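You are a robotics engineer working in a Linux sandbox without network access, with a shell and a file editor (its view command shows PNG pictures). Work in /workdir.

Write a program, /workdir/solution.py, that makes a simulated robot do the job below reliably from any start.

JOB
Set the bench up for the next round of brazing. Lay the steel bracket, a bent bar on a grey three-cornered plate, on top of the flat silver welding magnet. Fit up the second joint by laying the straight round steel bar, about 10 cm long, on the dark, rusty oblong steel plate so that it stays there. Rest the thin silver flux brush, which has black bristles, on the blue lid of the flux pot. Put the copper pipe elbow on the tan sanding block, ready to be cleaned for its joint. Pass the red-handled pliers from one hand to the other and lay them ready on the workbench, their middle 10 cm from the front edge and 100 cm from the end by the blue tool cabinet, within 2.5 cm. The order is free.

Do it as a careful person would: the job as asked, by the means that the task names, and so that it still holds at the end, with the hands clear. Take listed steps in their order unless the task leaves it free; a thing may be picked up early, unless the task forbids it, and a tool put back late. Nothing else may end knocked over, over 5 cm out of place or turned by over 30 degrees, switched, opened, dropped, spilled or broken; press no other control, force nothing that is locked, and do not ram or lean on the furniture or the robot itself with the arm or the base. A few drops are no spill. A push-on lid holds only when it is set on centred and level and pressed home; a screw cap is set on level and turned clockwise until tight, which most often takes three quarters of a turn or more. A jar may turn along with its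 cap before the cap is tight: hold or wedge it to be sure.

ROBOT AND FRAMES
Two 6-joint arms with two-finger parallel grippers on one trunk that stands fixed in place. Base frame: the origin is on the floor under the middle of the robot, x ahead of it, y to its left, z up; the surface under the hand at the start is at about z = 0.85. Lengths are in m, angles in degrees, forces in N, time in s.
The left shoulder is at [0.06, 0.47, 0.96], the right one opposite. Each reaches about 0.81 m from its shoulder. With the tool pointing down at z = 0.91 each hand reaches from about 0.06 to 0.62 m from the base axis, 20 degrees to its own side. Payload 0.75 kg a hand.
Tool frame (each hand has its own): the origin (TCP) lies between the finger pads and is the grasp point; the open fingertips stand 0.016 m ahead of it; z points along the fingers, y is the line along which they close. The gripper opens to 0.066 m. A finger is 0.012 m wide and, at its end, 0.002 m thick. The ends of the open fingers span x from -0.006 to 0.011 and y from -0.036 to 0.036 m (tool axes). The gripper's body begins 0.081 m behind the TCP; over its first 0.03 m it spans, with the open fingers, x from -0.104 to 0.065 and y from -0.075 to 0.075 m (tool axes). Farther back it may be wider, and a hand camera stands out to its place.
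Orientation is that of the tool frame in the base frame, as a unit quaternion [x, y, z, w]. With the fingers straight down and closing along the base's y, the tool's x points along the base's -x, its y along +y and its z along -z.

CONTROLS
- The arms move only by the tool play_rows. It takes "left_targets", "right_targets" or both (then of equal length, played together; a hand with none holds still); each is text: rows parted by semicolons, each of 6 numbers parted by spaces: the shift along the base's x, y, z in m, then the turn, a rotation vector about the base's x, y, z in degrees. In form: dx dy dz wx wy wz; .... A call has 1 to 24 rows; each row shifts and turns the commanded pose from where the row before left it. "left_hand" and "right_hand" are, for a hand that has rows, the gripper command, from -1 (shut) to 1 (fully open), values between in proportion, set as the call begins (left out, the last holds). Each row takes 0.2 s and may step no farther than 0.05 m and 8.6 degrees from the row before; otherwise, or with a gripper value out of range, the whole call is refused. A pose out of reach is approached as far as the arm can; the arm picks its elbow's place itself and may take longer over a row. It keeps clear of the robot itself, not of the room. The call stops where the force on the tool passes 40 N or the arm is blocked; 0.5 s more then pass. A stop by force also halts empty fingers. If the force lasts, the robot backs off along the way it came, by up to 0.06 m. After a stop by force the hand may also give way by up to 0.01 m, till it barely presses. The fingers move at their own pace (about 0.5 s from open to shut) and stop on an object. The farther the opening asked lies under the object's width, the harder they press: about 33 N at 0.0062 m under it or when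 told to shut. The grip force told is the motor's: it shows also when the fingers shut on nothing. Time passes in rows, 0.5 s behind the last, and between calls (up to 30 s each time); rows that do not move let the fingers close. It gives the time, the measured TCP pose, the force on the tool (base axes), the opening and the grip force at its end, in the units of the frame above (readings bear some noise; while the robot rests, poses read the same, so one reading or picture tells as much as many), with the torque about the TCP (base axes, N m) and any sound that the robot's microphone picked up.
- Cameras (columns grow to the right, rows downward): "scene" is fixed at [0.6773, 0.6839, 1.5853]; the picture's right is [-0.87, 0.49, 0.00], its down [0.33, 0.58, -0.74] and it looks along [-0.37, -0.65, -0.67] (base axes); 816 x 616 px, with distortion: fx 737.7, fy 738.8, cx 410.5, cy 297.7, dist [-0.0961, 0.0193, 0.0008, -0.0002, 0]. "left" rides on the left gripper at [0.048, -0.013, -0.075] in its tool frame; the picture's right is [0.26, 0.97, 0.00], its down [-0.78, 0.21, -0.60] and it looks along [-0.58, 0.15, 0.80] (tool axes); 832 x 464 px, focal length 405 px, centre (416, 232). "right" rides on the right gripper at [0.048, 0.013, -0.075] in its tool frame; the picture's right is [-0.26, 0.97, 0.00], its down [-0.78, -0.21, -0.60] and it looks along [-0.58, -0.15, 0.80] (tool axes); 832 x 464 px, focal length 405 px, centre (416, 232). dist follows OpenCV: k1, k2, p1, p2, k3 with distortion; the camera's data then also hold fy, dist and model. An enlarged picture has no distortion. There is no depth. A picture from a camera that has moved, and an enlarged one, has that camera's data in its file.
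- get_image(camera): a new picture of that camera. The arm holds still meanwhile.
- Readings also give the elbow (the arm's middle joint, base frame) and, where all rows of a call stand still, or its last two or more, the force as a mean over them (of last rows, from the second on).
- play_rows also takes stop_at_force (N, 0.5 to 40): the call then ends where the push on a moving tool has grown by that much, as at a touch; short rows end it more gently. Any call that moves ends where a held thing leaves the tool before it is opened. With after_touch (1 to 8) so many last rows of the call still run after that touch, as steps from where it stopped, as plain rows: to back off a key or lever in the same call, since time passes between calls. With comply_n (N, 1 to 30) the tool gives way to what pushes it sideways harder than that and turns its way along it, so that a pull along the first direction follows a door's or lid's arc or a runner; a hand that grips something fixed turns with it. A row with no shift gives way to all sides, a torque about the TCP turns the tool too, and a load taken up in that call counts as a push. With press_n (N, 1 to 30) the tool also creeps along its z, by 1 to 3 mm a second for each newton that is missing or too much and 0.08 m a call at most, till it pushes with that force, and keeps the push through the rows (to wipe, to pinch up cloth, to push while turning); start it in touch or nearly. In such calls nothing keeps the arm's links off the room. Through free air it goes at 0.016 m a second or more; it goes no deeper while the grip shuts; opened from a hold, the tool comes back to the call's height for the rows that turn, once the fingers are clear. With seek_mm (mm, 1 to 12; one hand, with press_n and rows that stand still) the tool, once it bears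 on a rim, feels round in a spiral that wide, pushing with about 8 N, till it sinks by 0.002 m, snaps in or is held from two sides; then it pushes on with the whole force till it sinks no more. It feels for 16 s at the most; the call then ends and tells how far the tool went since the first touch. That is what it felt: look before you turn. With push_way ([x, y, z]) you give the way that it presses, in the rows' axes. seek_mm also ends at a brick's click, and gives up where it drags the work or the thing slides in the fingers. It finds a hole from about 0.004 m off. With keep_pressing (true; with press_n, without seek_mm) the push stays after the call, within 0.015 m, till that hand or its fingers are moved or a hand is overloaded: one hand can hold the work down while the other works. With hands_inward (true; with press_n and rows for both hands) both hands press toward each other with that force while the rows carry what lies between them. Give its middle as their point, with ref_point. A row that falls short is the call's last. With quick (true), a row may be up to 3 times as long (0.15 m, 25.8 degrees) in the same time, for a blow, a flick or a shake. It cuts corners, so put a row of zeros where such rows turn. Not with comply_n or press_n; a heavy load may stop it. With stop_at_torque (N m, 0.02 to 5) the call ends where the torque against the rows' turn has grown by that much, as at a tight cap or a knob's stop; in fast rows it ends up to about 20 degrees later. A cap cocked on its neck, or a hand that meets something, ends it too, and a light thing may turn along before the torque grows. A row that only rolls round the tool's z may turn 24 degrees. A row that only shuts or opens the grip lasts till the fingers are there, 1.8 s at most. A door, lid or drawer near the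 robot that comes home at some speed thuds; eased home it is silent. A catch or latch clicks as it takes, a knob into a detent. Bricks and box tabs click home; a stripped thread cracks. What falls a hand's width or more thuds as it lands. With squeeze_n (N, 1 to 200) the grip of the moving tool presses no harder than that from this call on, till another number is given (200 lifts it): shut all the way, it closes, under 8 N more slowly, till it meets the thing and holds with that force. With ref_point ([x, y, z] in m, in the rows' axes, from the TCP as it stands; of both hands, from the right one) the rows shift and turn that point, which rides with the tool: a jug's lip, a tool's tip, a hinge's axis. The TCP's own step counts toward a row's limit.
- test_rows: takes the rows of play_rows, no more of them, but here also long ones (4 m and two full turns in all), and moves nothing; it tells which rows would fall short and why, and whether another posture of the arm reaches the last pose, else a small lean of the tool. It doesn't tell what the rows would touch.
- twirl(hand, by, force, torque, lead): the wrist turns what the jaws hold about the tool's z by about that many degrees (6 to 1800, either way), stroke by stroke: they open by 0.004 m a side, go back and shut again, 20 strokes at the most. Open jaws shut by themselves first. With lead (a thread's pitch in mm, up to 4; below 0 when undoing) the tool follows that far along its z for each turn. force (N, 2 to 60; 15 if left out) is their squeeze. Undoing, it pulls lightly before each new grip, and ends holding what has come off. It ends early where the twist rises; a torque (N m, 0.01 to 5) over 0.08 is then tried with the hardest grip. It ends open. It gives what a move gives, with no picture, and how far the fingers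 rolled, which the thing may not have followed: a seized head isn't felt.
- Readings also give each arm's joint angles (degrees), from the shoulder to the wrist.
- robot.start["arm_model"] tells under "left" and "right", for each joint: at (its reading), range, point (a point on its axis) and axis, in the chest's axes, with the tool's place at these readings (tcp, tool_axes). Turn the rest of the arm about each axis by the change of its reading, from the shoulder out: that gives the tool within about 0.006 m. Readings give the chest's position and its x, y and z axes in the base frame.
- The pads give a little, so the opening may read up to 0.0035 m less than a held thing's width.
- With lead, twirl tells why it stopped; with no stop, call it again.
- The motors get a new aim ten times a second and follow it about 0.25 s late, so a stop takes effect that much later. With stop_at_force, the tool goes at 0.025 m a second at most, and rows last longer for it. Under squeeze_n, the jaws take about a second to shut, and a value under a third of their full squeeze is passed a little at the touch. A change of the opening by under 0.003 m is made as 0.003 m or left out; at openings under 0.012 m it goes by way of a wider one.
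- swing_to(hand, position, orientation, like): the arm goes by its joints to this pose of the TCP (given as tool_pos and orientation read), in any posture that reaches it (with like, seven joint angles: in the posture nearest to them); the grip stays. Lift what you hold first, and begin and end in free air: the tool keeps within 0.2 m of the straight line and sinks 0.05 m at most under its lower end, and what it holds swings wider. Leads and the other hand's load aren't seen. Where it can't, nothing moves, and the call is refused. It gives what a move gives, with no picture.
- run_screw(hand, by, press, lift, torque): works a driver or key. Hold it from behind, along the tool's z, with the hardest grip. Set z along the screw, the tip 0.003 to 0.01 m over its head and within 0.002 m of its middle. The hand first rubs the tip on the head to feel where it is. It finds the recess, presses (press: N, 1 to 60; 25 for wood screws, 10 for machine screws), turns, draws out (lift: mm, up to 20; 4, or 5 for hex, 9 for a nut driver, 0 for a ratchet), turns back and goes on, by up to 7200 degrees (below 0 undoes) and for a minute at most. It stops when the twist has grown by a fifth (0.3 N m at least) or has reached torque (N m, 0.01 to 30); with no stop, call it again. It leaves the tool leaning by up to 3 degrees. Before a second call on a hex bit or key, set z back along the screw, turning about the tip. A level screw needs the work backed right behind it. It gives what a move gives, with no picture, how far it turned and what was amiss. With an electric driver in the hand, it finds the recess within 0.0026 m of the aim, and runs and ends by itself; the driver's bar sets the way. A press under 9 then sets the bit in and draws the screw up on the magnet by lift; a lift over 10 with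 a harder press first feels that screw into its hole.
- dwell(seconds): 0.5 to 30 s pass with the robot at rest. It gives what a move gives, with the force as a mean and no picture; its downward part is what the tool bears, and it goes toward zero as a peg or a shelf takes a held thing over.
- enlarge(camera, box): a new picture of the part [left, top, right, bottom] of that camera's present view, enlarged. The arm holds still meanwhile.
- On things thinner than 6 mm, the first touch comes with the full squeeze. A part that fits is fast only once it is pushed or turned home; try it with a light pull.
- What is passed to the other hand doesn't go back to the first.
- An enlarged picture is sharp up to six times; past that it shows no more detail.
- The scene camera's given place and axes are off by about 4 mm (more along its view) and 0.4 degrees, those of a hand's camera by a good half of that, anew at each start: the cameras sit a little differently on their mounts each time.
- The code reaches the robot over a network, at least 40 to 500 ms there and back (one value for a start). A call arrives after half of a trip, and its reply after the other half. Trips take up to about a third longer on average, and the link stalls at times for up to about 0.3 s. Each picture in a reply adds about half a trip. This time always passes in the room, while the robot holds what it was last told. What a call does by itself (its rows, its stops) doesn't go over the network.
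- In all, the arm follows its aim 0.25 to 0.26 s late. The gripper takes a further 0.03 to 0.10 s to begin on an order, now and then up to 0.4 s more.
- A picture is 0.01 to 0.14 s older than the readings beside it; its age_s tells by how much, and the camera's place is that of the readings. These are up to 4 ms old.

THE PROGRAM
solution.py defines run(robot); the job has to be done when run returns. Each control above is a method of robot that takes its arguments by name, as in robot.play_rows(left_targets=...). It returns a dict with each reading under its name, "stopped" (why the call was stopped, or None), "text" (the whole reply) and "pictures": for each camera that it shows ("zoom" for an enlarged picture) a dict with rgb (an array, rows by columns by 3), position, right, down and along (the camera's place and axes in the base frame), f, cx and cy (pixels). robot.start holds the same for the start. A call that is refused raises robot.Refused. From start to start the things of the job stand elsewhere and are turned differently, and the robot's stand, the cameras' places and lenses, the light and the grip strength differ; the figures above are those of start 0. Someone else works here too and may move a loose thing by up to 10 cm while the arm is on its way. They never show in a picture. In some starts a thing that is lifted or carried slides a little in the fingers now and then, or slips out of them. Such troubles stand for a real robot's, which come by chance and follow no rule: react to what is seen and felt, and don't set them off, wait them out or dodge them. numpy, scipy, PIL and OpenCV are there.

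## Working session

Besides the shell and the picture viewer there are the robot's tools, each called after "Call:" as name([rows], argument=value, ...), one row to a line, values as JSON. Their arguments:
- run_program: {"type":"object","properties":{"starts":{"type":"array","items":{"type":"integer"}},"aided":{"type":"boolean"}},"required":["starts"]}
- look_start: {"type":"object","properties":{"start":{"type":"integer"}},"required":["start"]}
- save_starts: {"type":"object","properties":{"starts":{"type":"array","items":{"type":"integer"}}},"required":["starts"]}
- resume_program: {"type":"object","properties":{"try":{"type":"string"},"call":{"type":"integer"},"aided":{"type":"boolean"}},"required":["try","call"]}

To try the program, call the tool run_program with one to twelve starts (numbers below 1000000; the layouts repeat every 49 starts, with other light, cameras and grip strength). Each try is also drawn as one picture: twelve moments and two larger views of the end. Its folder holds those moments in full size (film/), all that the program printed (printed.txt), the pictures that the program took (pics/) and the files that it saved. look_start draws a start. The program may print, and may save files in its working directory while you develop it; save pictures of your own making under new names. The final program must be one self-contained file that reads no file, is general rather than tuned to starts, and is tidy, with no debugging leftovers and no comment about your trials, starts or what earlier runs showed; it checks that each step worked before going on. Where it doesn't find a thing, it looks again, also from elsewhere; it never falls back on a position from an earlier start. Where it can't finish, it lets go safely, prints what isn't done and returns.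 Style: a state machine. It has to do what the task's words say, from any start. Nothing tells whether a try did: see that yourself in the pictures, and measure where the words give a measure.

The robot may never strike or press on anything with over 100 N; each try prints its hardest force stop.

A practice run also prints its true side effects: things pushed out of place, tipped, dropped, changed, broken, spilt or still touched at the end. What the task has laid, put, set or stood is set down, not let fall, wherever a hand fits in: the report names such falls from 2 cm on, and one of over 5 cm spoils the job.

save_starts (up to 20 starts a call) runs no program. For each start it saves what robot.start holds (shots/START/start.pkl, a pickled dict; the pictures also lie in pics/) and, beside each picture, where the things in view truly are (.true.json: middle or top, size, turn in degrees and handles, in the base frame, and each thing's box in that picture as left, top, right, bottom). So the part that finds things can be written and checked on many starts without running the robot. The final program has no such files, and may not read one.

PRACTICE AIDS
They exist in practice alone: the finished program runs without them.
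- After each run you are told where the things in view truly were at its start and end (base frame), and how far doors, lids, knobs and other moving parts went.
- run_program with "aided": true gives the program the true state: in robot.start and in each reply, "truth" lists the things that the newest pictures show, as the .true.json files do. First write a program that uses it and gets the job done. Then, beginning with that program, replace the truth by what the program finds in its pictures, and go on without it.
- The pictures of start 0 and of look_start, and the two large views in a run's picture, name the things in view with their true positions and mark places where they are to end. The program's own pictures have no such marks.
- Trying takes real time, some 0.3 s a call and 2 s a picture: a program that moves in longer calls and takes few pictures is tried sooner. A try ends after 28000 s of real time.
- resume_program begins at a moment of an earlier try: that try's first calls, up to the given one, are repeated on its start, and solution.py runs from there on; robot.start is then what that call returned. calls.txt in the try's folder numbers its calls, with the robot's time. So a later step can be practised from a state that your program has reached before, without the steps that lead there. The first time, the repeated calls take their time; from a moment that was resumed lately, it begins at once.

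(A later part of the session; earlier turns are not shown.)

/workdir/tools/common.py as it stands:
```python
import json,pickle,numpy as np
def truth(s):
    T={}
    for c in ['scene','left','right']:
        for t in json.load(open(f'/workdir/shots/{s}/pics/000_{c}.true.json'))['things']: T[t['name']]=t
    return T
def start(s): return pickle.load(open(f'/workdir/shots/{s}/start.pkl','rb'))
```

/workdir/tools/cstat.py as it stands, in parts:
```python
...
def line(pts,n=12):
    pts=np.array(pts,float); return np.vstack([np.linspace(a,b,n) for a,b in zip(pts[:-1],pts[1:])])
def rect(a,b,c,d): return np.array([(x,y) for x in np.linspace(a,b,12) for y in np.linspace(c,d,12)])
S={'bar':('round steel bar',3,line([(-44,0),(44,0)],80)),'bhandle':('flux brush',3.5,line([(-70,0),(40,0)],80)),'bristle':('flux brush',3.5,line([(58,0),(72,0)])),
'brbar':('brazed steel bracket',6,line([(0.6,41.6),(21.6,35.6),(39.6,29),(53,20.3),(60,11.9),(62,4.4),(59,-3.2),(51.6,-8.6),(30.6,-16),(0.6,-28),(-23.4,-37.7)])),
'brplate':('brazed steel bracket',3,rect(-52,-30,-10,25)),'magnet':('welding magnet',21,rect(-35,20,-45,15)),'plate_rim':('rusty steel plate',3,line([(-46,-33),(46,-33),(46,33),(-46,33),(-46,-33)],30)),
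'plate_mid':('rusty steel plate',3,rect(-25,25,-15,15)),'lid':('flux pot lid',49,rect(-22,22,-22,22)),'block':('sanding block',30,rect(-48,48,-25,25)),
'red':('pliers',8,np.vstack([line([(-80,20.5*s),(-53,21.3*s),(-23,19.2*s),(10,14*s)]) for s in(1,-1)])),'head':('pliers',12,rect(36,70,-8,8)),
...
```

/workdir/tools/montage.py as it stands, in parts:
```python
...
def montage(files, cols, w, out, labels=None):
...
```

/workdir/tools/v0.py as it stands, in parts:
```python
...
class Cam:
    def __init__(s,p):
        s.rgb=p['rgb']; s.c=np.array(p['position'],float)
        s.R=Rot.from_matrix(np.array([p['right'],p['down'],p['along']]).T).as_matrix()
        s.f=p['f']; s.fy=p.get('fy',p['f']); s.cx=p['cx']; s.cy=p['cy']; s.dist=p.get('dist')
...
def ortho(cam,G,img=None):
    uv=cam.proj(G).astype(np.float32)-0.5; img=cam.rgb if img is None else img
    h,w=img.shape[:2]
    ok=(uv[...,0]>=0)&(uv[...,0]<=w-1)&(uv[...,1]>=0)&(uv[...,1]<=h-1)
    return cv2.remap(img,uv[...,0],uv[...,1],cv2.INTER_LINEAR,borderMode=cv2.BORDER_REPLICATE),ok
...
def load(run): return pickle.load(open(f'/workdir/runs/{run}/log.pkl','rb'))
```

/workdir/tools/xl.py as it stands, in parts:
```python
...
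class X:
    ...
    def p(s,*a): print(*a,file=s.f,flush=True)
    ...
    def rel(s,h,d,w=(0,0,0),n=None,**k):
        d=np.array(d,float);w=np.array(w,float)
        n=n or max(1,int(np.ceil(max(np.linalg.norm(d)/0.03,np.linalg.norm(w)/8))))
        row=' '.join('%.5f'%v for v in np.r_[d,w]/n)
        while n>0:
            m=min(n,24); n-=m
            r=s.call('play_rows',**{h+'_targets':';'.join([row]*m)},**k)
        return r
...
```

```bash
cd /workdir
cd tools; python3 - <<'E'
from common import *
import cv2
np.set_printoptions(precision=1,suppress=True,linewidth=200)
for h in('left','right'):
    out=[]
    for s in range(40):
        d=start(s); p=d['pictures'][h]; assert 'dist' not in p and p['f']==405.2
        g=cv2.GaussianBlur(p['rgb'],(0,0),1).max(2); m=cv2.morphologyEx((g<70).astype(np.uint8),cv2.MORPH_OPEN,np.ones((5,5),np.uint8))
        n,lab=cv2.connectedComponents(m); r=[]
        for side,seed in ((1,(330,60)),(-1,(330,770))):
            ids=np.bincount(lab[250:,:250].ravel() if side==1 else lab[250:,-250:].ravel()); ids[0]=0
            v,u=np.nonzero(lab==ids.argmax()); k=np.argmax(side*u-1.0*v); r+= [u[k],v[k]]
        out.append(r)
    out=np.array(out); med=np.median(out,0); print(h,med,(out-med).T.astype(int))
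for s in range(40):
    T=truth(s); w=np.array(T['workbench top']['top']); P=np.array(T['pliers']['centre'])
    a=(P-w)[:2]-[.07,-.4]
    if np.hypot(*a)<0.25: print(s,'pliers rel torch',a*1000)
    if 'steel strip' in T or 'fire brick' in T:
        if 'fire brick' in T: b=np.array(T['fire brick']['centre'])
        else: t=T['steel strip']; b=np.array(t['centre'])+([.023,.05,0] if t['yaw']==-96 else [.025,-.045,0])
        e=(np.array(T['copper elbow']['centre'])-b)[:2]*1000; k=(np.array(T['sanding block']['centre'])-b)[:2]*1000
        if e[0]>-130 or k[0]>-100: print(s,'elbow rel brick',e,'block',k)
E
```

```text
left [284. 108. 549. 176.] [[  2  10 -14   3   2   0   1  15  -1   1  -5  -4  -4   1   0  -3  -9 -14   4  -7  -2   0   5   0   1   0   2  -3   3  10  -5  10 -10  -4   7  -4   6   5  -8  -1]
 [  1  -3  11 -16  -5   2  -4   1   9   5  10   7  -1  -4  12   0  -4  -2  -4   6  -3  -5   0   3  -1  -8   2 -10   4   2   2  10  -8   1  -7   0  15  -8 -12   8]
 [  2   3   8  11   9  -6  12   6  -1   0  -7  -4   1   1   0   4  -9   0  -2  -8  -2   0  -4   5  -7  -3  13   5  -5  -8  -3  -4  -4  -4  14  -2   4   1   2  -4]
 [  0  -3  12 -12  -3   0   0  -3   9   4   8   1  -6  -4  10   1  -3   1  -6   5  -4  -1   1   4  -2  -7   4  -9   1   3   1   6  -7   2  -5  -1  13 -12  -9   5]]
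right [283. 177. 546. 113.] [[ -21   -2    0   -5    5    7   -3  -13    3   -1   -5   10   12   -3    9    5   -5    0   -6   10   -4    8    3    6    8    5   -4   -3    6    3   -1   11   -9    2    2   -2    1   -9   -1
    -7]
 [   0   -4   -3   -1   -8    6    0    5    5   12   -6   -7    8    3    4    1   -1   -4   -2    0    0    2    0   -3   -4    4    1   -1    4    2    7    0   11   -4    0    4    2    5    5
     0]
 [ -20 -161    2    9   16 -120   12  -13    1   -3    9   13    2    4   14    7   -3   -6 -116   11   10    4    4   -3    5   -1   25   -7    7   -4    5    4   -8 -116   -2   -1 -119   -4   -1
    -8]
 [  -4   35  -13   -8  -14   34   -6    2    1   11  -13  -12    8    0    1   -1   -5   -7   33   -2   -7    1   -2    0   -6    4  -13   -2    1    0    2    0    6   41   -2    2   26    1    3
    -2]]
0 pliers rel torch [-152.  193.]
1 elbow rel brick [-111.  -51.] block [-179. -235.]
3 elbow rel brick [-112. -101.] block [-141. -204.]
5 elbow rel brick [-118.  -97.] block [-148. -266.]
6 pliers rel torch [-19. 196.]
7 elbow rel brick [-107.  -98.] block [-156. -261.]
8 pliers rel torch [-43. 204.]
8 elbow rel brick [-114. -155.] block [-130. -240.]
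9 pliers rel torch [-231.   22.]
10 pliers rel torch [-23. 148.]
11 elbow rel brick [-110.  -97.] block [-159. -227.]
12 pliers rel torch [-17. 211.]
12 elbow rel brick [-112.  -52.] block [-130. -240.]
13 pliers rel torch [ 21. 205.]
17 pliers rel torch [-157.   51.]
18 pliers rel torch [-203.   89.]
18 elbow rel brick [-113.  -82.] block [-149. -259.]
19 pliers rel torch [-176.   38.]
20 pliers rel torch [-149.   46.]
20 elbow rel brick [-158.  -42.] block [ -89. -278.]
21 pliers rel torch [-80. 177.]
21 elbow rel brick [-120.  -25.] block [-130. -240.]
22 pliers rel torch [-38. 150.]
24 pliers rel torch [-96.  82.]
26 pliers rel torch [-118.  116.]
27 pliers rel torch [  4. 152.]
28 pliers rel torch [-180.   61.]
29 pliers rel torch [-223.   21.]
29 elbow rel brick [-125.  -90.] block [-152. -241.]
30 pliers rel torch [-92. 218.]
31 pliers rel torch [ 23. 188.]
35 pliers rel torch [-32. 118.]
36 pliers rel torch [-180.   36.]
37 pliers rel torch [-116.  146.]
38 pliers rel torch [-10. 148.]
```

```bash
cd /workdir/tools; python3 - <<'E'
from v0 import *
L=load('007_start27'); ims=[]; seen=set()
for m,k,r in L:
    if 'right_tool_pos' in r: last=r
    if m in('enlarge:front','enlarge:side') and m not in seen:
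        seen.add(m); cam=Cam(r['pictures']['zoom']); R=Rot.from_quat(last['right_orientation']).as_matrix(); p=np.array(last['right_tool_pos']); res=0.0005
        U,V=np.meshgrid((np.arange(520)-260)*res,(np.arange(540)-460)*res)
        ax=R[:,1] if 'front' in m else R[:,0]
        im=ortho(cam,p+U[...,None]*ax+V[...,None]*R[:,2])[0][...,::-1]; im=(255*(im/255)**0.6).astype(np.uint8)
        for k in range(-25,25):
            ov=im.copy(); c=(0,255,0) if k else (0,0,255); cv2.line(ov,(260+20*k,0),(260+20*k,600),c); cv2.line(ov,(0,460+20*k),(600,460+20*k),c); a=.2 if k%5 else .6
            im=cv2.addWeighted(ov,a,im,1-a,0)
        ims.append(im)
cv2.imwrite('../view/a.png',np.hstack(ims))
E
```

```text
(no output)
```

View /workdir/view/a.png

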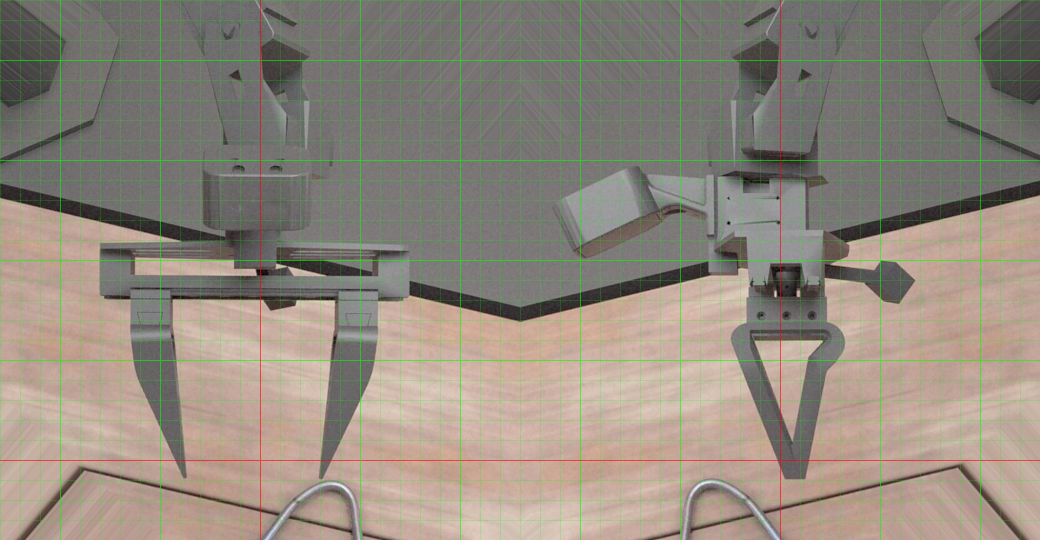

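```bash
cd /workdir; mkdir -p src
cat > src/p1_vision.py <<'E'
"""Sets a brazing bench up with two arms.

The fixed camera gives a map of the bench as seen from above, in which the things are found by
their outlines and colours. The hand cameras are matched to the wood grain of that map, which
tells where the hands truly are. A state machine then surveys, plans, picks, passes, lays down
and checks each thing, and does again what has not worked.
"""
import itertools
from dataclasses import dataclass, field

import cv2
import numpy as np
from scipy.spatial import cKDTree
from scipy.spatial.transform import Rotation

MM = 0.001
BENCH_Z = 0.85
UP = np.array([0.0, 0.0, 1.0])
MAP_AREA = (0.10, 1.00, -0.76, 1.00)        # x from, x to, y from, y to
WORK_AREA = (0.16, 0.82, -0.62, 0.56)


# ---------------------------------------------------------------------------------------------
# Geometry. A pose is a 4 x 4 matrix; a twist is a shift and a rotation vector in base axes.

def spin(axis, degrees):
    return Rotation.from_euler(axis, degrees, degrees=True).as_matrix()


def frame(position=(0.0, 0.0, 0.0), axes=np.eye(3)):
    pose = np.eye(4)
    pose[:3, :3], pose[:3, 3] = axes, position
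    return pose


def lying(x, y, z, yaw):
    return frame((x, y, z), spin("z", yaw))


def yaw_of(pose):
    return np.degrees(np.arctan2(pose[1, 0], pose[0, 0]))


def wrap(degrees, period=360.0):
    return (degrees + period / 2) % period - period / 2


def unit(vectors):
    return vectors / np.maximum(np.linalg.norm(vectors, axis=-1, keepdims=True), 1e-9)


def carry(pose, points):
    return np.asarray(points) @ pose[:3, :3].T + pose[:3, 3]


def shifted(pose, shift):
    return frame(pose[:3, 3] + shift, pose[:3, :3])


def nudged(pose, twist, pivot=None):
    """The pose turned about the pivot (its own origin if none is given) and shifted."""
    pivot = pose[:3, 3] if pivot is None else pivot
    turn = Rotation.from_rotvec(twist[3:]).as_matrix()
    return frame(pivot + turn @ (pose[:3, 3] - pivot) + twist[:3], turn @ pose[:3, :3])


def twist_between(start, end):
    turn = Rotation.from_matrix(end[:3, :3] @ start[:3, :3].T).as_rotvec()
    return np.r_[end[:3, 3] - start[:3, 3], turn]


def around(point, radius):
    return point[0] - radius, point[0] + radius, point[1] - radius, point[1] + radius


def ramp(value, zero, one):
    return np.clip((value - zero) / (one - zero), 0.0, 1.0)


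# ---------------------------------------------------------------------------------------------
# Pictures. A tone is (lightness, redness, yellowness): log colours, less those of the bench.

def colour_match(tone, colour):
    """How well tones fit a named colour, from 0 to 1."""
    light, red, yellow = np.moveaxis(tone, -1, 0)
    warm = red + yellow
    if colour == "steel":
        return ramp(warm, -0.11, -0.22) * ramp(warm, -0.72, -0.60) * ramp(light, -0.95, -0.65)
    if colour == "dull":
        return ramp(warm, -0.12, -0.25) * ramp(warm, -0.76, -0.64) * ramp(light, 0.45, 0.15)
    if colour == "pale":
        return ramp(warm, -0.02, -0.12) * ramp(light, 0.10, 0.28)
    if colour == "black":
        return ramp(light, -0.30, -0.55) * ramp(warm, 0.0, -0.12)
    if colour == "blue":
        return ramp(warm, -0.54, -0.66)
    if colour == "tan":
        return ramp(yellow, 0.07, 0.15) * ramp(red, 0.17, 0.08)
    if colour == "red":
        return ramp(red, 0.14, 0.28) * ramp(yellow, 0.17, 0.09)
    if colour == "copper":
        return ramp(warm, 0.08, 0.24) * ramp(red, -0.04, 0.08) * ramp(yellow, 0.02, 0.09)
    if colour == "orange":
        return ramp(red, 0.24, 0.38) * ramp(yellow, 0.06, 0.14)
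    return (ramp(np.abs(light + 0.05), 0.60, 0.50) * ramp(np.abs(red - 0.02), 0.20, 0.16)
            * ramp(np.abs(yellow - 0.03), 0.13, 0.10))


class View:
    """A picture as tones, with the pixels that show the room and the camera's pose and lens."""

    def __init__(self, tone, seen, pose, lens, distortion=None):
        self.tone, self.seen, self.pose = tone, seen, pose
        self.lens, self.distortion = lens, distortion

    @classmethod
    def of(cls, picture, blur):
        logs = np.log(cv2.GaussianBlur(picture["rgb"].astype(np.float32), (0, 0), blur) + 4)
        tone = np.dstack([logs[..., 1], logs[..., 0] - logs[..., 1], logs[..., 1] - logs[..., 2]])
        few = tone[::3, ::3].reshape(-1, 3)
        wood = ((few > (4.1, 0.09, 0.03)) & (few < (5.5, 0.38, 0.24))).all(1)
        tone -= np.median(few[wood], 0) if wood.mean() > 0.02 else np.float32([4.85, 0.25, 0.11])
        axes = np.array([picture["right"], picture["down"], picture["along"]]).T
        pose = frame(picture["position"], Rotation.from_matrix(axes).as_matrix())
        lens = picture["f"], picture.get("fy", picture["f"]), picture["cx"], picture["cy"]
        return cls(tone, np.ones(tone.shape[:2], np.float32), pose, lens, picture.get("dist"))

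    @property
    def position(self):
        return self.pose[:3, 3]

    def at(self, pose):
        return View(self.tone, self.seen, pose, self.lens, self.distortion)

    def project(self, points):
        local = (points - self.position) @ self.pose[:3, :3]
        depth = np.maximum(local[..., 2], 1e-3)
        x, y = local[..., 0] / depth, local[..., 1] / depth
        if self.distortion is not None:
            k1, k2, p1, p2, k3 = self.distortion
            r2 = np.minimum(x * x + y * y, 1.5)
            gain = 1 + r2 * (k1 + r2 * (k2 + r2 * k3))
            x, y = (x * gain + 2 * p1 * x * y + p2 * (r2 + 2 * x * x),
                    y * gain + 2 * p2 * x * y + p1 * (r2 + 2 * y * y))
        fx, fy, cx, cy = self.lens
        return np.stack([fx * x + cx, fy * y + cy], -1).clip(-9999, 9999)

    def spot(self, pixels, z=BENCH_Z):
        """Where the rays through these pixels meet a level plane."""
        fx, fy, cx, cy = self.lens
        slopes = (np.asarray(pixels, float) - (cx, cy)) / (fx, fy)
        rays = np.concatenate([slopes, np.ones_like(slopes[..., :1])], -1) @ self.pose[:3, :3].T
        return self.position + rays * (z - self.position[2]) / np.minimum(rays[..., 2:], -0.05)

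    def sample(self, points):
        """The tones at a two-dimensional array of points, and whether they are seen."""
        pixels = self.project(points).astype(np.float32) - 0.5
        tone = cv2.remap(self.tone, pixels, None, cv2.INTER_LINEAR)
        return tone, cv2.remap(self.seen, pixels, None, cv2.INTER_LINEAR) > 0.99

    def points(self, z=BENCH_Z):
        rows, columns = np.indices(self.seen.shape) + 0.5
        return self.spot(np.dstack([columns, rows]), z)

    def from_above(self, area, step, z=BENCH_Z):
        """The picture of a camera in the same place that looks straight down; rows run along x."""
        x, y, height = self.position - (area[0], area[2], z)
        size = round((area[1] - area[0]) / step), round((area[3] - area[2]) / step)
        pose = frame(self.position, [[0, 1, 0], [1, 0, 0], [0, 0, -1]])
        top = View(None, np.zeros(size), pose, (height / step, height / step, y / step, x / step))
        points = top.points(z)
        top.tone, seen = self.sample(points)
        steep = height > 0.3 * np.linalg.norm(points - self.position, axis=-1)
        top.seen = (seen & steep).astype(np.float32)
        return top

    def without(self, solids, margin):
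        """The view with the outlines of these convex sets of points struck out."""
        hidden = np.zeros(self.seen.shape, np.uint8)
        for points in solids:
            ahead = (points - self.position) @ self.pose[:3, 2] > 0.004
            if ahead.sum() > 2:
                outline = cv2.convexHull(self.project(points[ahead]).round().astype(np.int32))
                cv2.fillConvexPoly(hidden, outline, 1)
        hidden = cv2.dilate(hidden, np.ones((2 * margin + 1,) * 2, np.uint8))
        return View(self.tone, self.seen * (hidden == 0), self.pose, self.lens, self.distortion)

    def wood(self):
        return (colour_match(self.tone, "wood") > 0.5) & (self.seen > 0)

    def match_exposure(self, other):
        """Shifts the tones so that the bare bench looks as it does in the other view."""
        rows, columns = np.indices(self.seen.shape)[:, ::6, ::6] + 0.5
        tone, seen = other.sample(self.spot(np.dstack([columns, rows])))
        both = seen & self.wood()[::6, ::6] & (colour_match(tone, "wood") > 0.5)
        if both.sum() > 300:
            self.tone = self.tone + np.median((tone - self.tone[::6, ::6])[both], 0)

    def paste(self, other):
        """Takes over what another picture from the same place shows."""
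        tone, seen = other.sample(self.points())
        self.tone[seen], self.seen[seen] = tone[seen], 1.0


class Grain:
    """The bench's wood grain, against which a hand camera finds its own pose."""

    STEPS = (2 * MM, 1 * MM)
    CELL = 16 * MM

    def __init__(self, top):
        self.levels = []
        for step in self.STEPS:
            pattern, known = self.pattern(top.from_above(MAP_AREA, step))
            slopes = [cv2.Sobel(pattern, -1, a, b, scale=1 / (8 * step)) for a, b in ((0, 1), (1, 0))]
            self.levels.append((pattern, slopes, known.astype(np.float32)))

    @staticmethod
    def pattern(top):
        """The fine structure of lightness and redness, of even strength, and where it is known."""
        known = cv2.erode(top.wood().astype(np.uint8), np.ones((3, 3), np.uint8)) > 0
        weight = known.astype(np.float32)[..., None]

        def smooth(image, sigma):
            total = cv2.GaussianBlur(weight, (0, 0), sigma)[..., None]
            return cv2.GaussianBlur(image * weight, (0, 0), sigma) / (total + 1e-3)

        detail = (smooth(top.tone[..., :2], 1.0) - smooth(top.tone[..., :2], 5.5)) * weight
        usual = np.sqrt((detail ** 2).sum((0, 1)) / max(known.sum(), 1))
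        strength = np.sqrt(smooth(detail ** 2, 9.0)) + 0.5 * usual + 1e-6
        return np.clip(detail / strength, -2, 2).astype(np.float32), known

    @staticmethod
    def area_seen(view):
        height = view.position[2] - BENCH_Z
        middle = view.spot((view.lens[2], 0.5 * view.lens[3])) - view.position
        middle *= min(1.0, 1.2 * height / np.hypot(*middle[:2]))
        return around(view.position + middle, np.clip(1.1 * height, 0.10, 0.20))

    def slide(self, view):
        """The level shift that fits the view best to the map, and how well it does."""
        step, reach = self.STEPS[0], 18
        area = self.area_seen(view)
        pattern, _ = self.pattern(view.from_above(area, step))
        origin = np.float32([[1, 0, reach - (area[2] - MAP_AREA[2]) / step],
                             [0, 1, reach - (area[0] - MAP_AREA[0]) / step]])
        size = pattern.shape[1] + 2 * reach, pattern.shape[0] + 2 * reach
        fit = cv2.matchTemplate(cv2.warpAffine(self.levels[0][0], origin, size), pattern, cv2.TM_CCORR)
        row, column = np.unravel_index(fit.argmax(), fit.shape)
        return fit.max() / ((pattern ** 2).sum() + 500), np.array([row - reach, column - reach, 0]) * step

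    def refine(self, view, level):
        """Gauss-Newton on the camera's pose. Gives the view and the area that agrees with the map."""
        step = self.STEPS[level]
        known_pattern, slopes, known = self.levels[level]
        top = view.from_above(self.area_seen(view), step)
        pattern, shown = self.pattern(top)
        shown &= np.indices(shown.shape).sum(0) % 2 == 0
        thinning = shown.sum() // 15000 + 1
        points, pattern = top.points()[shown][::thinning], pattern[shown][::thinning]
        if len(points) < 300:
            return view, 0.0, 0.0
        cells = np.unique((points[:, :2] // self.CELL) @ (1000, 1), return_inverse=True)[1]
        sights, pose = (points - view.position) @ view.pose[:3, :3], view.pose
        for _ in range(12):
            rays = sights @ pose[:3, :3].T
            rays *= (BENCH_Z - pose[2, 3]) / np.minimum(rays[:, 2:], -1e-3)
            pixels = ((pose[:2, 3] + rays[:, :2] - MAP_AREA[::2]) / step - 0.5)[None, :, ::-1]
            there, along_x, along_y, valid = (
                cv2.remap(image, pixels.astype(np.float32), None, cv2.INTER_LINEAR)[0]
                for image in (known_pattern, *slopes, known))
            valid = valid > 0.99
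            cross, own, other = (np.bincount(cells, (a * b).sum(1) * valid)
                                 for a, b in ((pattern, there), (pattern, pattern), (there, there)))
            agreement = (cross / np.sqrt(own * other + 25))[cells]
            weight = valid * (0.05 + ramp(agreement, 0.2, 0.6))
            along_z = -(along_x * rays[:, :1] + along_y * rays[:, 1:2]) / rays[:, 2:]
            slope = np.stack([along_x, along_y, along_z], -1)
            jacobian = np.concatenate([slope, np.cross(rays[:, None], slope)], -1).reshape(-1, 6)
            weighted = jacobian.T * np.repeat(weight, 2)
            damping = np.diag([1e6] * 3 + [4e4] * 3)
            twist = np.linalg.solve(weighted @ jacobian + damping, weighted @ (pattern - there).ravel())
            pose = nudged(pose, 1.4 * twist)
            if np.abs(twist[:3]).max() < 0.03 * step:
                break
        good = (valid & (agreement > 0.6)).sum()
        return view.at(pose), good * 2 * thinning * step ** 2, good / max(valid.sum(), 1)

    def register(self, view, pivot, doubt):
        """The view at its true pose, or None. It may be turned by `doubt` degrees about the pivot."""
        count = int(np.clip(np.ceil(doubt / 2.5), 1, 3))
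        tilts = 2.5 * np.arange(-count, count + 1)
        for turns in ([(0, 0, 0)], itertools.product(tilts, tilts, 1.6 * tilts[count - 1:count + 2])):
            guesses = [view.at(nudged(view.pose, np.r_[0, 0, 0, np.radians(turn)], pivot)) for turn in turns]
            fits = [self.slide(guess) for guess in guesses]
            best = int(np.argmax([fit[0] for fit in fits]))
            found = view.at(shifted(guesses[best].pose, fits[best][1]))
            for level in (0, 0, 1):
                found, area, share = self.refine(found, level)
            if area > 40e-4 and share > 0.6:
                return self.refine(found, 1)[0]
        return None


# ---------------------------------------------------------------------------------------------
# Shapes, in mm in the thing's own frame: the origin lies under its middle, on what bears it.

@dataclass
class Part:
    """Stretches of an outline, four probes to each, and balls (x, y, z, radius) that fill it."""
    colour: str
    points: np.ndarray
    along: np.ndarray       # a rod's direction: its outline lies beside the axis as it is seen
    outward: np.ndarray     # the fixed direction across a slab's edge or a rod's end
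    inner: np.ndarray
    outer: np.ndarray
    weight: np.ndarray
    balls: np.ndarray


def probes_along(corners, spacing):
    """Evenly spaced points and directions along a line of corners, in groups of four."""
    run = np.r_[0, np.cumsum(np.linalg.norm(np.diff(corners, axis=0), axis=1))]
    count = 4 * max(1, round(run[-1] / (4 * spacing)))
    marks = np.linspace(0, run[-1], count + 1)
    ends = np.stack([np.interp(marks, run, axis) for axis in corners.T], -1)
    return ((ends[1:] + ends[:-1]) / 2).reshape(-1, 4, 3), unit(np.diff(ends, axis=0)).reshape(-1, 4, 3)


def rod(colour, corners, radius, ends=(), end_weight=1.5):
    corners, radius = np.array(corners, float) * MM, radius * MM
    points, along = probes_along(corners, 2.5 * MM)
    count = 2 * len(points)
    rows = [(np.r_[points, points], np.r_[along, -along], np.zeros((count, 4, 3)),
             np.full(count, max(radius - 3 * MM, 0.25 * radius)), np.full(count, radius + 1.5 * MM),
             np.ones(count))]
    for end in ends:
        outward = along[end, end] * (1 if end else -1)
        across = np.linspace(-0.4, 0.4, 4)[:, None] * radius * np.cross(UP, outward)
        rows.append(((corners[end] + across)[None], np.zeros((1, 4, 3)), np.tile(outward, (1, 4, 1)),
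                     [-2.5 * MM], [2.5 * MM + 0.4 * radius], [end_weight]))
    axis = points.reshape(-1, 3)
    return Part(colour, *(np.concatenate(column) for column in zip(*rows)),
                np.c_[axis, np.full(len(axis), radius)])


def slab(colour, corners, top, spacing=2.5):
    """A flat top with its corners given counter-clockwise."""
    corners = np.c_[corners, np.full(len(corners), top)] * MM
    points, along = probes_along(np.r_[corners, corners[:1]], spacing * MM)
    outline, count = (corners[:, :2] / MM).astype(np.float32), len(points)
    (x0, y0), (x1, y1) = outline.min(0), outline.max(0)
    inside = [(x, y, top) for x in np.arange(x0, x1, 2 * spacing) for y in np.arange(y0, y1, 2 * spacing)
              if cv2.pointPolygonTest(outline, (float(x), float(y)), False) > 0]
    filling = np.r_[points.reshape(-1, 3), np.array(inside) * MM]
    return Part(colour, points, 0 * along, np.cross(along, UP), np.full(count, -2 * MM),
                np.full(count, 2 * MM), np.ones(count), np.c_[filling, np.zeros(len(filling))])


def oblong(length, width):
    return np.array([(-1, -1), (1, -1), (1, 1), (-1, 1)]) * (length / 2, width / 2)


def circle(radius):
    angles = np.radians(np.arange(0, 360, 15))
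    return radius * np.c_[np.cos(angles), np.sin(angles)]


def at_height(z, corners):
    return [(x, y, z) for x, y in corners]


@dataclass
class Grip:
    """A place for the fingertips, the direction in which they close and the width found there."""
    point: tuple
    closing: float
    width: float
    opening: float
    cost: float = 0.0


@dataclass
class Shape:
    name: str
    parts: list
    top: float              # height, in m
    level: float            # height at which it is searched for, in m
    period: float = 360.0   # it looks the same after this turn
    middle: tuple = (0, 0)  # the point that is laid on, or that is laid on it
    grips: list = field(default_factory=list)

    def __post_init__(self):
        for key in ("points", "along", "outward", "inner", "outer", "weight", "balls"):
            setattr(self, key, np.concatenate([getattr(part, key) for part in self.parts]))
        self.colours = np.concatenate([[part.colour] * len(part.weight) for part in self.parts])
        self.radius = np.hypot(*self.balls[:, :2].T).max() + self.balls[:, 3].max()
        self.middle = np.r_[self.middle, 0] * MM

    def solids(self, pose):
        """Convex sets of points that cover the thing."""
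        covers = []
        for part in self.parts:
            corners = (part.balls[:, None, :3] + part.balls[:, None, 3:] * np.r_[np.eye(3), -np.eye(3)])
            corners = corners.reshape(-1, 3)
            covers.append(carry(pose, np.r_[corners, corners * (1, 1, 0)]))
        return covers

    def evidence(self, view, poses):
        """For each pose and stretch of outline: how clearly it shows, and whether it is in view."""
        turn = poses[:, :3, :3].transpose(0, 2, 1)
        points, along, outward = (array.reshape(-1, 3) @ turn
                                  for array in (self.points, self.along, self.outward))
        points = points + poses[:, None, :3, 3]
        outward = outward + unit(np.cross(along, points - view.position))
        tones, shown = [], True
        for offset in (self.inner, self.outer):
            tone, seen = view.sample(points + outward * np.repeat(offset, 4)[:, None])
            tones.append(tone.reshape(len(poses), -1, 4, 3).mean(2))
            shown = shown & seen.reshape(len(poses), -1, 4).all(2)
        contrast = np.linalg.norm((tones[0] - tones[1]) * (1.0, 2.5, 3.0), axis=-1)
        fill = np.zeros_like(contrast)
        for colour in set(self.colours):
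            mine = self.colours == colour
            fill[:, mine] = colour_match(tones[0][:, mine], colour)
        return contrast / (contrast + 0.25) * (0.2 + 0.8 * fill), shown

    def rate(self, views, poses):
        """Merit for choosing among poses, mean clearness and the share of the outline in view."""
        total, shown = 0.0, 1e-6
        for view in views:
            clearness, seen = self.evidence(view, poses)
            total, shown = total + (clearness * seen) @ self.weight, shown + seen @ self.weight
        return (total - 0.3 * shown) / self.weight.sum(), total / shown, shown / self.weight.sum()

    def fit(self, views, pose, reach, twists=None):
        """The best pose near the given one; it may move by mixtures of the unit twists."""
        if twists is None:
            twists = np.array([[1, 0, 0, 0, 0, 0], [0, 1, 0, 0, 0, 0], [0, 0, 0, 0, 0, 1 / self.radius]])
        step = 2 * MM
        count = max(1, round(reach / step))
        while step > 0.2 * MM:
            moves = np.array(list(itertools.product(range(-count, count + 1), repeat=len(twists))))
            moves = moves[np.argsort(np.abs(moves).sum(1))] * step @ twists
            poses = np.tile(pose, (len(moves), 1, 1))
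            poses[:, :3, :3] = Rotation.from_rotvec(moves[:, 3:]).as_matrix() @ pose[:3, :3]
            poses[:, :3, 3] += moves[:, :3]
            merit, clearness, share = self.rate(views, poses)
            best = merit.argmax()
            pose, count = poses[best], 1
            step *= 0.85 if best else 0.5
        return Sighting(pose, merit[best], clearness[best], share[best])

    def candidates(self, view, area, z, count):
        """Poses on a level plane at which the thing's main colour has about its outline."""
        step, part = 2 * MM, self.parts[0]
        top = view.from_above(area, step, z + self.level)
        colour = cv2.GaussianBlur(colour_match(top.tone, part.colour) * top.seen, (0, 0), 0.7)
        mine = self.colours == part.colour
        across = (self.outward + np.cross(self.along, UP))[mine]
        inner = self.points[mine] + across * self.inner[mine, None, None]
        outer = self.points[mine] + across * (self.outer[mine, None, None] + 4 * MM)
        half = int(self.radius / step) + 6
        yaws = np.arange(0, self.period, np.clip(np.degrees(5 * MM / self.radius), 3, 10))
        fits = []
        for yaw in yaws:
            kernel = np.zeros((2 * half + 1,) * 2, np.float32)
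            for points, sign in ((inner, 1.0), (outer, -0.8)):
                cells = (points.reshape(-1, 3) @ spin("z", yaw).T / step).round().astype(int) + half
                np.add.at(kernel, (cells[:, 0], cells[:, 1]), sign / len(cells))
            fits.append(cv2.filter2D(colour, -1, kernel, borderType=cv2.BORDER_CONSTANT))
        fits, places, found = np.array(fits), top.points(z + self.level), []
        while len(found) < count and fits.max() > 0.15:
            turn, row, column = np.unravel_index(fits.argmax(), fits.shape)
            found.append(lying(*places[row, column, :2], z, yaws[turn]))
            alike = np.abs(wrap(yaws - yaws[turn], self.period)) < 25
            fits[alike, max(row - 8, 0):row + 9, max(column - 8, 0):column + 9] = 0
        return found

    def search(self, views, area, z=BENCH_Z, count=8):
        """The best sighting within an area, or None."""
        poses = [pose for view in views for pose in self.candidates(view, area, z, count)]
        sightings = [self.fit(views, pose, 4 * MM) for pose in poses]
        return max(sightings, key=lambda sighting: sighting.merit, default=None)


@dataclass
class Sighting:
    pose: np.ndarray
    merit: float
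    clearness: float
    share: float


BRACKET = Shape(
    "bracket",
    [rod("dull", at_height(6, [(-5, 43), (21.6, 35.6), (39.6, 29), (53, 20.3), (60, 11.9), (62, 4.4),
                               (59, -3.2), (51.6, -8.6), (30.6, -16), (0.6, -28), (-30, -39)]), 3.5),
     slab("dull", [(-64.5, 52.4), (-63, 25.4), (-56.4, -10.7), (-46.5, -42), (-39.3, -53.3),
                   (-23.4, -9.2), (-4, 44)], 3)],
    top=11 * MM, level=5 * MM, middle=(-6, 4),
    grips=[Grip((2, -28.5), 111.5, 7, 24), Grip((14, -22.7), 111.5, 7, 26, 0.4),
           Grip((16, 37.2), 73, 7, 24, 0.8)])
BAR = Shape(
    "round bar", [rod("steel", at_height(3, [(-49.5, 0), (49.5, 0)]), 3, (0, -1), 2.5)],
    top=6 * MM, level=3 * MM, period=180,
    grips=[Grip((0, 0), 90, 6, 26), Grip((-18, 0), 90, 6, 26, 1.0), Grip((18, 0), 90, 6, 26, 1.0)])
BRUSH = Shape(
    "flux brush",
    [rod("steel", at_height(3.5, [(-75, 0), (53, 0)]), 3.5, (0,)),
     rod("black", at_height(3.5, [(55, 0), (75, 0)]), 4.5, (-1,))],
    top=7 * MM, level=3.5 * MM, middle=(-2, 0),
    grips=[Grip((-2, 0), 90, 7, 26), Grip((-18, 0), 90, 7, 26, 1.0), Grip((14, 0), 90, 7, 26, 1.0)])
ELBOW = Shape(
    "copper elbow",
    [rod("copper", at_height(12.5, [(11.5, 24), (11.5, 1.5), (10.5, -3.5), (7.7, -7.7), (3.5, -10.5),
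                                    (-1.5, -11.5), (-24, -11.5)]), 11.8, (0, -1), 1.0)],
    top=25 * MM, level=12.5 * MM, middle=(1, -1),
    grips=[Grip((4.5, -4.5), 135, 30, 52), Grip((11.5, 16), 0, 25, 44, 1.0),
           Grip((-16, -11.5), 90, 25, 44, 1.0)])
PLIERS = Shape(
    "pliers",
    [rod("red", at_height(8, [(-86, 20.5), (-53, 21.3), (-23, 19.2), (14, 14)]), 6.5, (0,)),
     rod("red", at_height(8, [(-86, -20.5), (-53, -21.3), (-23, -19.2), (14, -14)]), 6.5, (0,)),
     slab("steel", [(32, -11), (68, -12), (86, -6.5), (86, 6.5), (68, 12), (32, 11)], 13)],
    top=16 * MM, level=8 * MM, middle=(0, -4),
    grips=[Grip((-25, 0), 90, 51, 66), Grip((-42, 0), 90, 54, 66, 0.6), Grip((48, 0), 90, 24, 50)])
MAGNET = Shape(
    "welding magnet",
    [slab("steel", [(-69, 48.5), (-41.4, -48.6), (-32.4, -53.4), (68.5, -45.5), (63.9, -2.1),
                    (-17.4, 53.4)], 21)],
    top=21 * MM, level=21 * MM, middle=(-3, -4))
PLATE = Shape("steel plate", [slab("steel", oblong(100, 75), 3)], top=3 * MM, level=3 * MM, period=180)
LID = Shape("flux pot", [slab("blue", circle(36.5), 49)], top=49 * MM, level=49 * MM, period=1)
BLOCK = Shape("sanding block", [slab("tan", oblong(109, 61), 30)], top=30 * MM, level=30 * MM, period=180)
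BRICK = Shape("fire brick", [slab("pale", oblong(230, 114), 64, 4)], top=66 * MM, level=64 * MM, period=180)
TORCH = Shape("gas torch", [slab("orange", circle(36), 2), rod("orange", [(0, 0, 8), (0, 0, 58)], 36.5)],
              top=0.42, level=20 * MM, period=1)
E
cat > tools/t_detect.py <<'E'
import sys,time,pickle; sys.path.insert(0,'/workdir/src')
from p1_vision import *
from common import truth,start
NAMES={'bracket':'brazed steel bracket','round bar':'round steel bar','flux brush':'flux brush','copper elbow':'copper elbow','pliers':'pliers','welding magnet':'welding magnet','steel plate':'rusty steel plate','flux pot':'flux pot lid','sanding block':'sanding block','fire brick':'fire brick','gas torch':'gas cylinder'}
def draw(view,items):
    t=view.tone; rgb=np.exp(np.dstack([t[...,0]-t[...,2]-.11,t[...,0],t[...,0]+t[...,1]+.25])+4.85)-4; im=np.ascontiguousarray((rgb*(.4+.6*view.seen[...,None])).clip(0,255).astype(np.uint8))
    for sh,pose in items:
        for u,v in view.project(carry(pose,sh.points.reshape(-1,3)[::2])): cv2.circle(im,(int(u),int(v)),1,(0,255,0),-1)
    return im
def gettop(run):
    L=pickle.load(open(f'/workdir/runs/{run}/log.pkl','rb'))
    wide=View.of([r for n,k,r in L if n.startswith('get_image') and k['camera']=='scene'][0]['pictures']['scene'],0.6); top=wide.from_above(MAP_AREA,MM)
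    for n,k,r in L:
        if n=='enlarge:tile': v=View.of(r['pictures']['zoom'],1.0); v.match_exposure(top); top.paste(v)
    return top,L
if __name__=='__main__':
  ims=[]
  for run in sys.argv[1:]:
    if run.isdigit(): s=int(run); top=View.of(start(s)['pictures']['scene'],0.5).from_above(MAP_AREA,MM)
    else: s=int(run.split('start')[1]); top,L=gettop(run)
    T=truth(s); w=T['workbench top']['top']; T['gas cylinder']=dict(centre=[w[0]+.07,w[1]-.4],yaw=0); v=top; items=[]; line=''; t0=time.time()
    for sh in (LID,BLOCK,PLIERS,MAGNET,BRICK,TORCH,PLATE,BRACKET,ELBOW,BRUSH,BAR):
        r=sh.search([v],WORK_AREA if sh not in(BRICK,TORCH) else (0.3,0.95,-0.7,0.7))
        if r is None: line+=f' | {sh.name[-5:]} none'; continue
        t=T.get(NAMES[sh.name]); e='?' if t is None else '%.0f,%.0f'%(np.hypot(*(r.pose[:2,3]-t['centre'][:2]))*1000,wrap(yaw_of(r.pose)-t['yaw'],sh.period))
        items.append((sh,r.pose)); v=v.without(sh.solids(r.pose),1) if sh not in(BRICK,TORCH) or r.clearness>.4 else v
        f=sh.search([v],WORK_AREA) if sh not in(BRICK,TORCH) and not run.isdigit() else None
        line+=f' | {sh.name[-5:]} {r.clearness:.2f}/{r.share:.1f} e{e}'+(f' F{f.clearness:.2f}/{f.share:.1f}' if f else '')
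    print(run,line,'%.0fs'%(time.time()-t0),flush=True); ims.append(draw(top,items)[50:800,150:1400][::-1,::-1])
  from montage import montage; montage([i.copy() for i in ims[:6]],2,950,'/workdir/view/a.png')
E
cd tools; python3 t_detect.py 006_start0 006_start1 006_start6 006_start16 007_start27
```

```text
006_start0  | x pot 0.82/1.0 e3,-0 | block 0.73/1.0 e5,-0 F0.29/1.0 | liers 0.76/1.0 e14,0 | agnet 0.74/1.0 e4,0 F0.39/1.0 | brick 0.74/0.5 e? | torch 0.64/1.0 e5,-0 | plate 0.77/1.0 e2,0 F0.44/0.8 | acket 0.70/1.0 e5,0 F0.27/1.0 | elbow 0.68/1.0 e4,-1 F0.27/0.6 | brush 0.67/1.0 e8,-0 F0.50/1.0 | d bar 0.76/1.0 e2,1 F0.43/1.0 17s
006_start1  | x pot 0.77/1.0 e8,0 | block 0.73/0.8 e5,1 F0.30/1.0 | liers 0.60/1.0 e9,0 | agnet 0.74/1.0 e6,1 F0.46/1.0 | brick 0.71/1.0 e12,0 | torch 0.43/0.4 e119,0 | plate 0.73/1.0 e13,0 F0.43/1.0 | acket 0.67/1.0 e4,-1 F0.36/0.9 | elbow 0.68/1.0 e1,-11 F0.62/1.0 | brush 0.74/1.0 e10,0 F0.64/1.0 | d bar 0.73/1.0 e17,0 F0.58/1.0 15s
006_start6  | x pot 0.81/1.0 e7,0 | block 0.72/1.0 e7,-0 | liers 0.76/1.0 e7,-0 F0.58/0.2 | agnet 0.78/1.0 e7,0 F0.35/1.0 | brick 0.71/1.0 e? | torch 0.59/1.0 e9,-0 | plate 0.80/1.0 e7,-0 F0.43/1.0 | acket 0.66/1.0 e5,0 F0.33/1.0 | elbow 0.71/1.0 e9,1 F0.50/1.0 | brush 0.77/1.0 e8,-0 F0.64/0.8 | d bar 0.80/1.0 e6,-0 F0.41/1.0 15s
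006_start16  | x pot 0.81/1.0 e1,-0 | block 0.75/1.0 e3,-0 F0.28/1.0 | liers 0.79/1.0 e11,0 | agnet 0.80/1.0 e3,1 F0.38/1.0 | brick 0.66/1.0 e4,0 | torch 0.48/0.9 e123,-0 | plate 0.74/0.8 e2,-0 F0.42/1.0 | acket 0.69/1.0 e2,-1 F0.26/1.0 | elbow 0.68/1.0 e14,-0 F0.53/0.8 | brush 0.70/1.0 e1,0 F0.51/1.0 | d bar 0.73/1.0 e5,0 F0.56/1.0 15s
007_start27  | x pot 0.81/1.0 e9,0 | block 0.76/1.0 e8,0 F0.26/1.0 | liers 0.79/1.0 e9,0 F0.17/1.0 | agnet 0.81/1.0 e9,0 F0.38/1.0 | brick 0.77/1.0 e? | torch 0.51/1.0 e65,-0 | plate 0.74/1.0 e9,-0 F0.43/1.0 | acket 0.70/1.0 e10,-0 F0.36/0.9 | elbow 0.74/1.0 e8,2 F0.87/0.3 | brush 0.63/1.0 e11,0 F0.54/1.0 | d bar 0.78/1.0 e10,0 F0.52/1.0 14s
```

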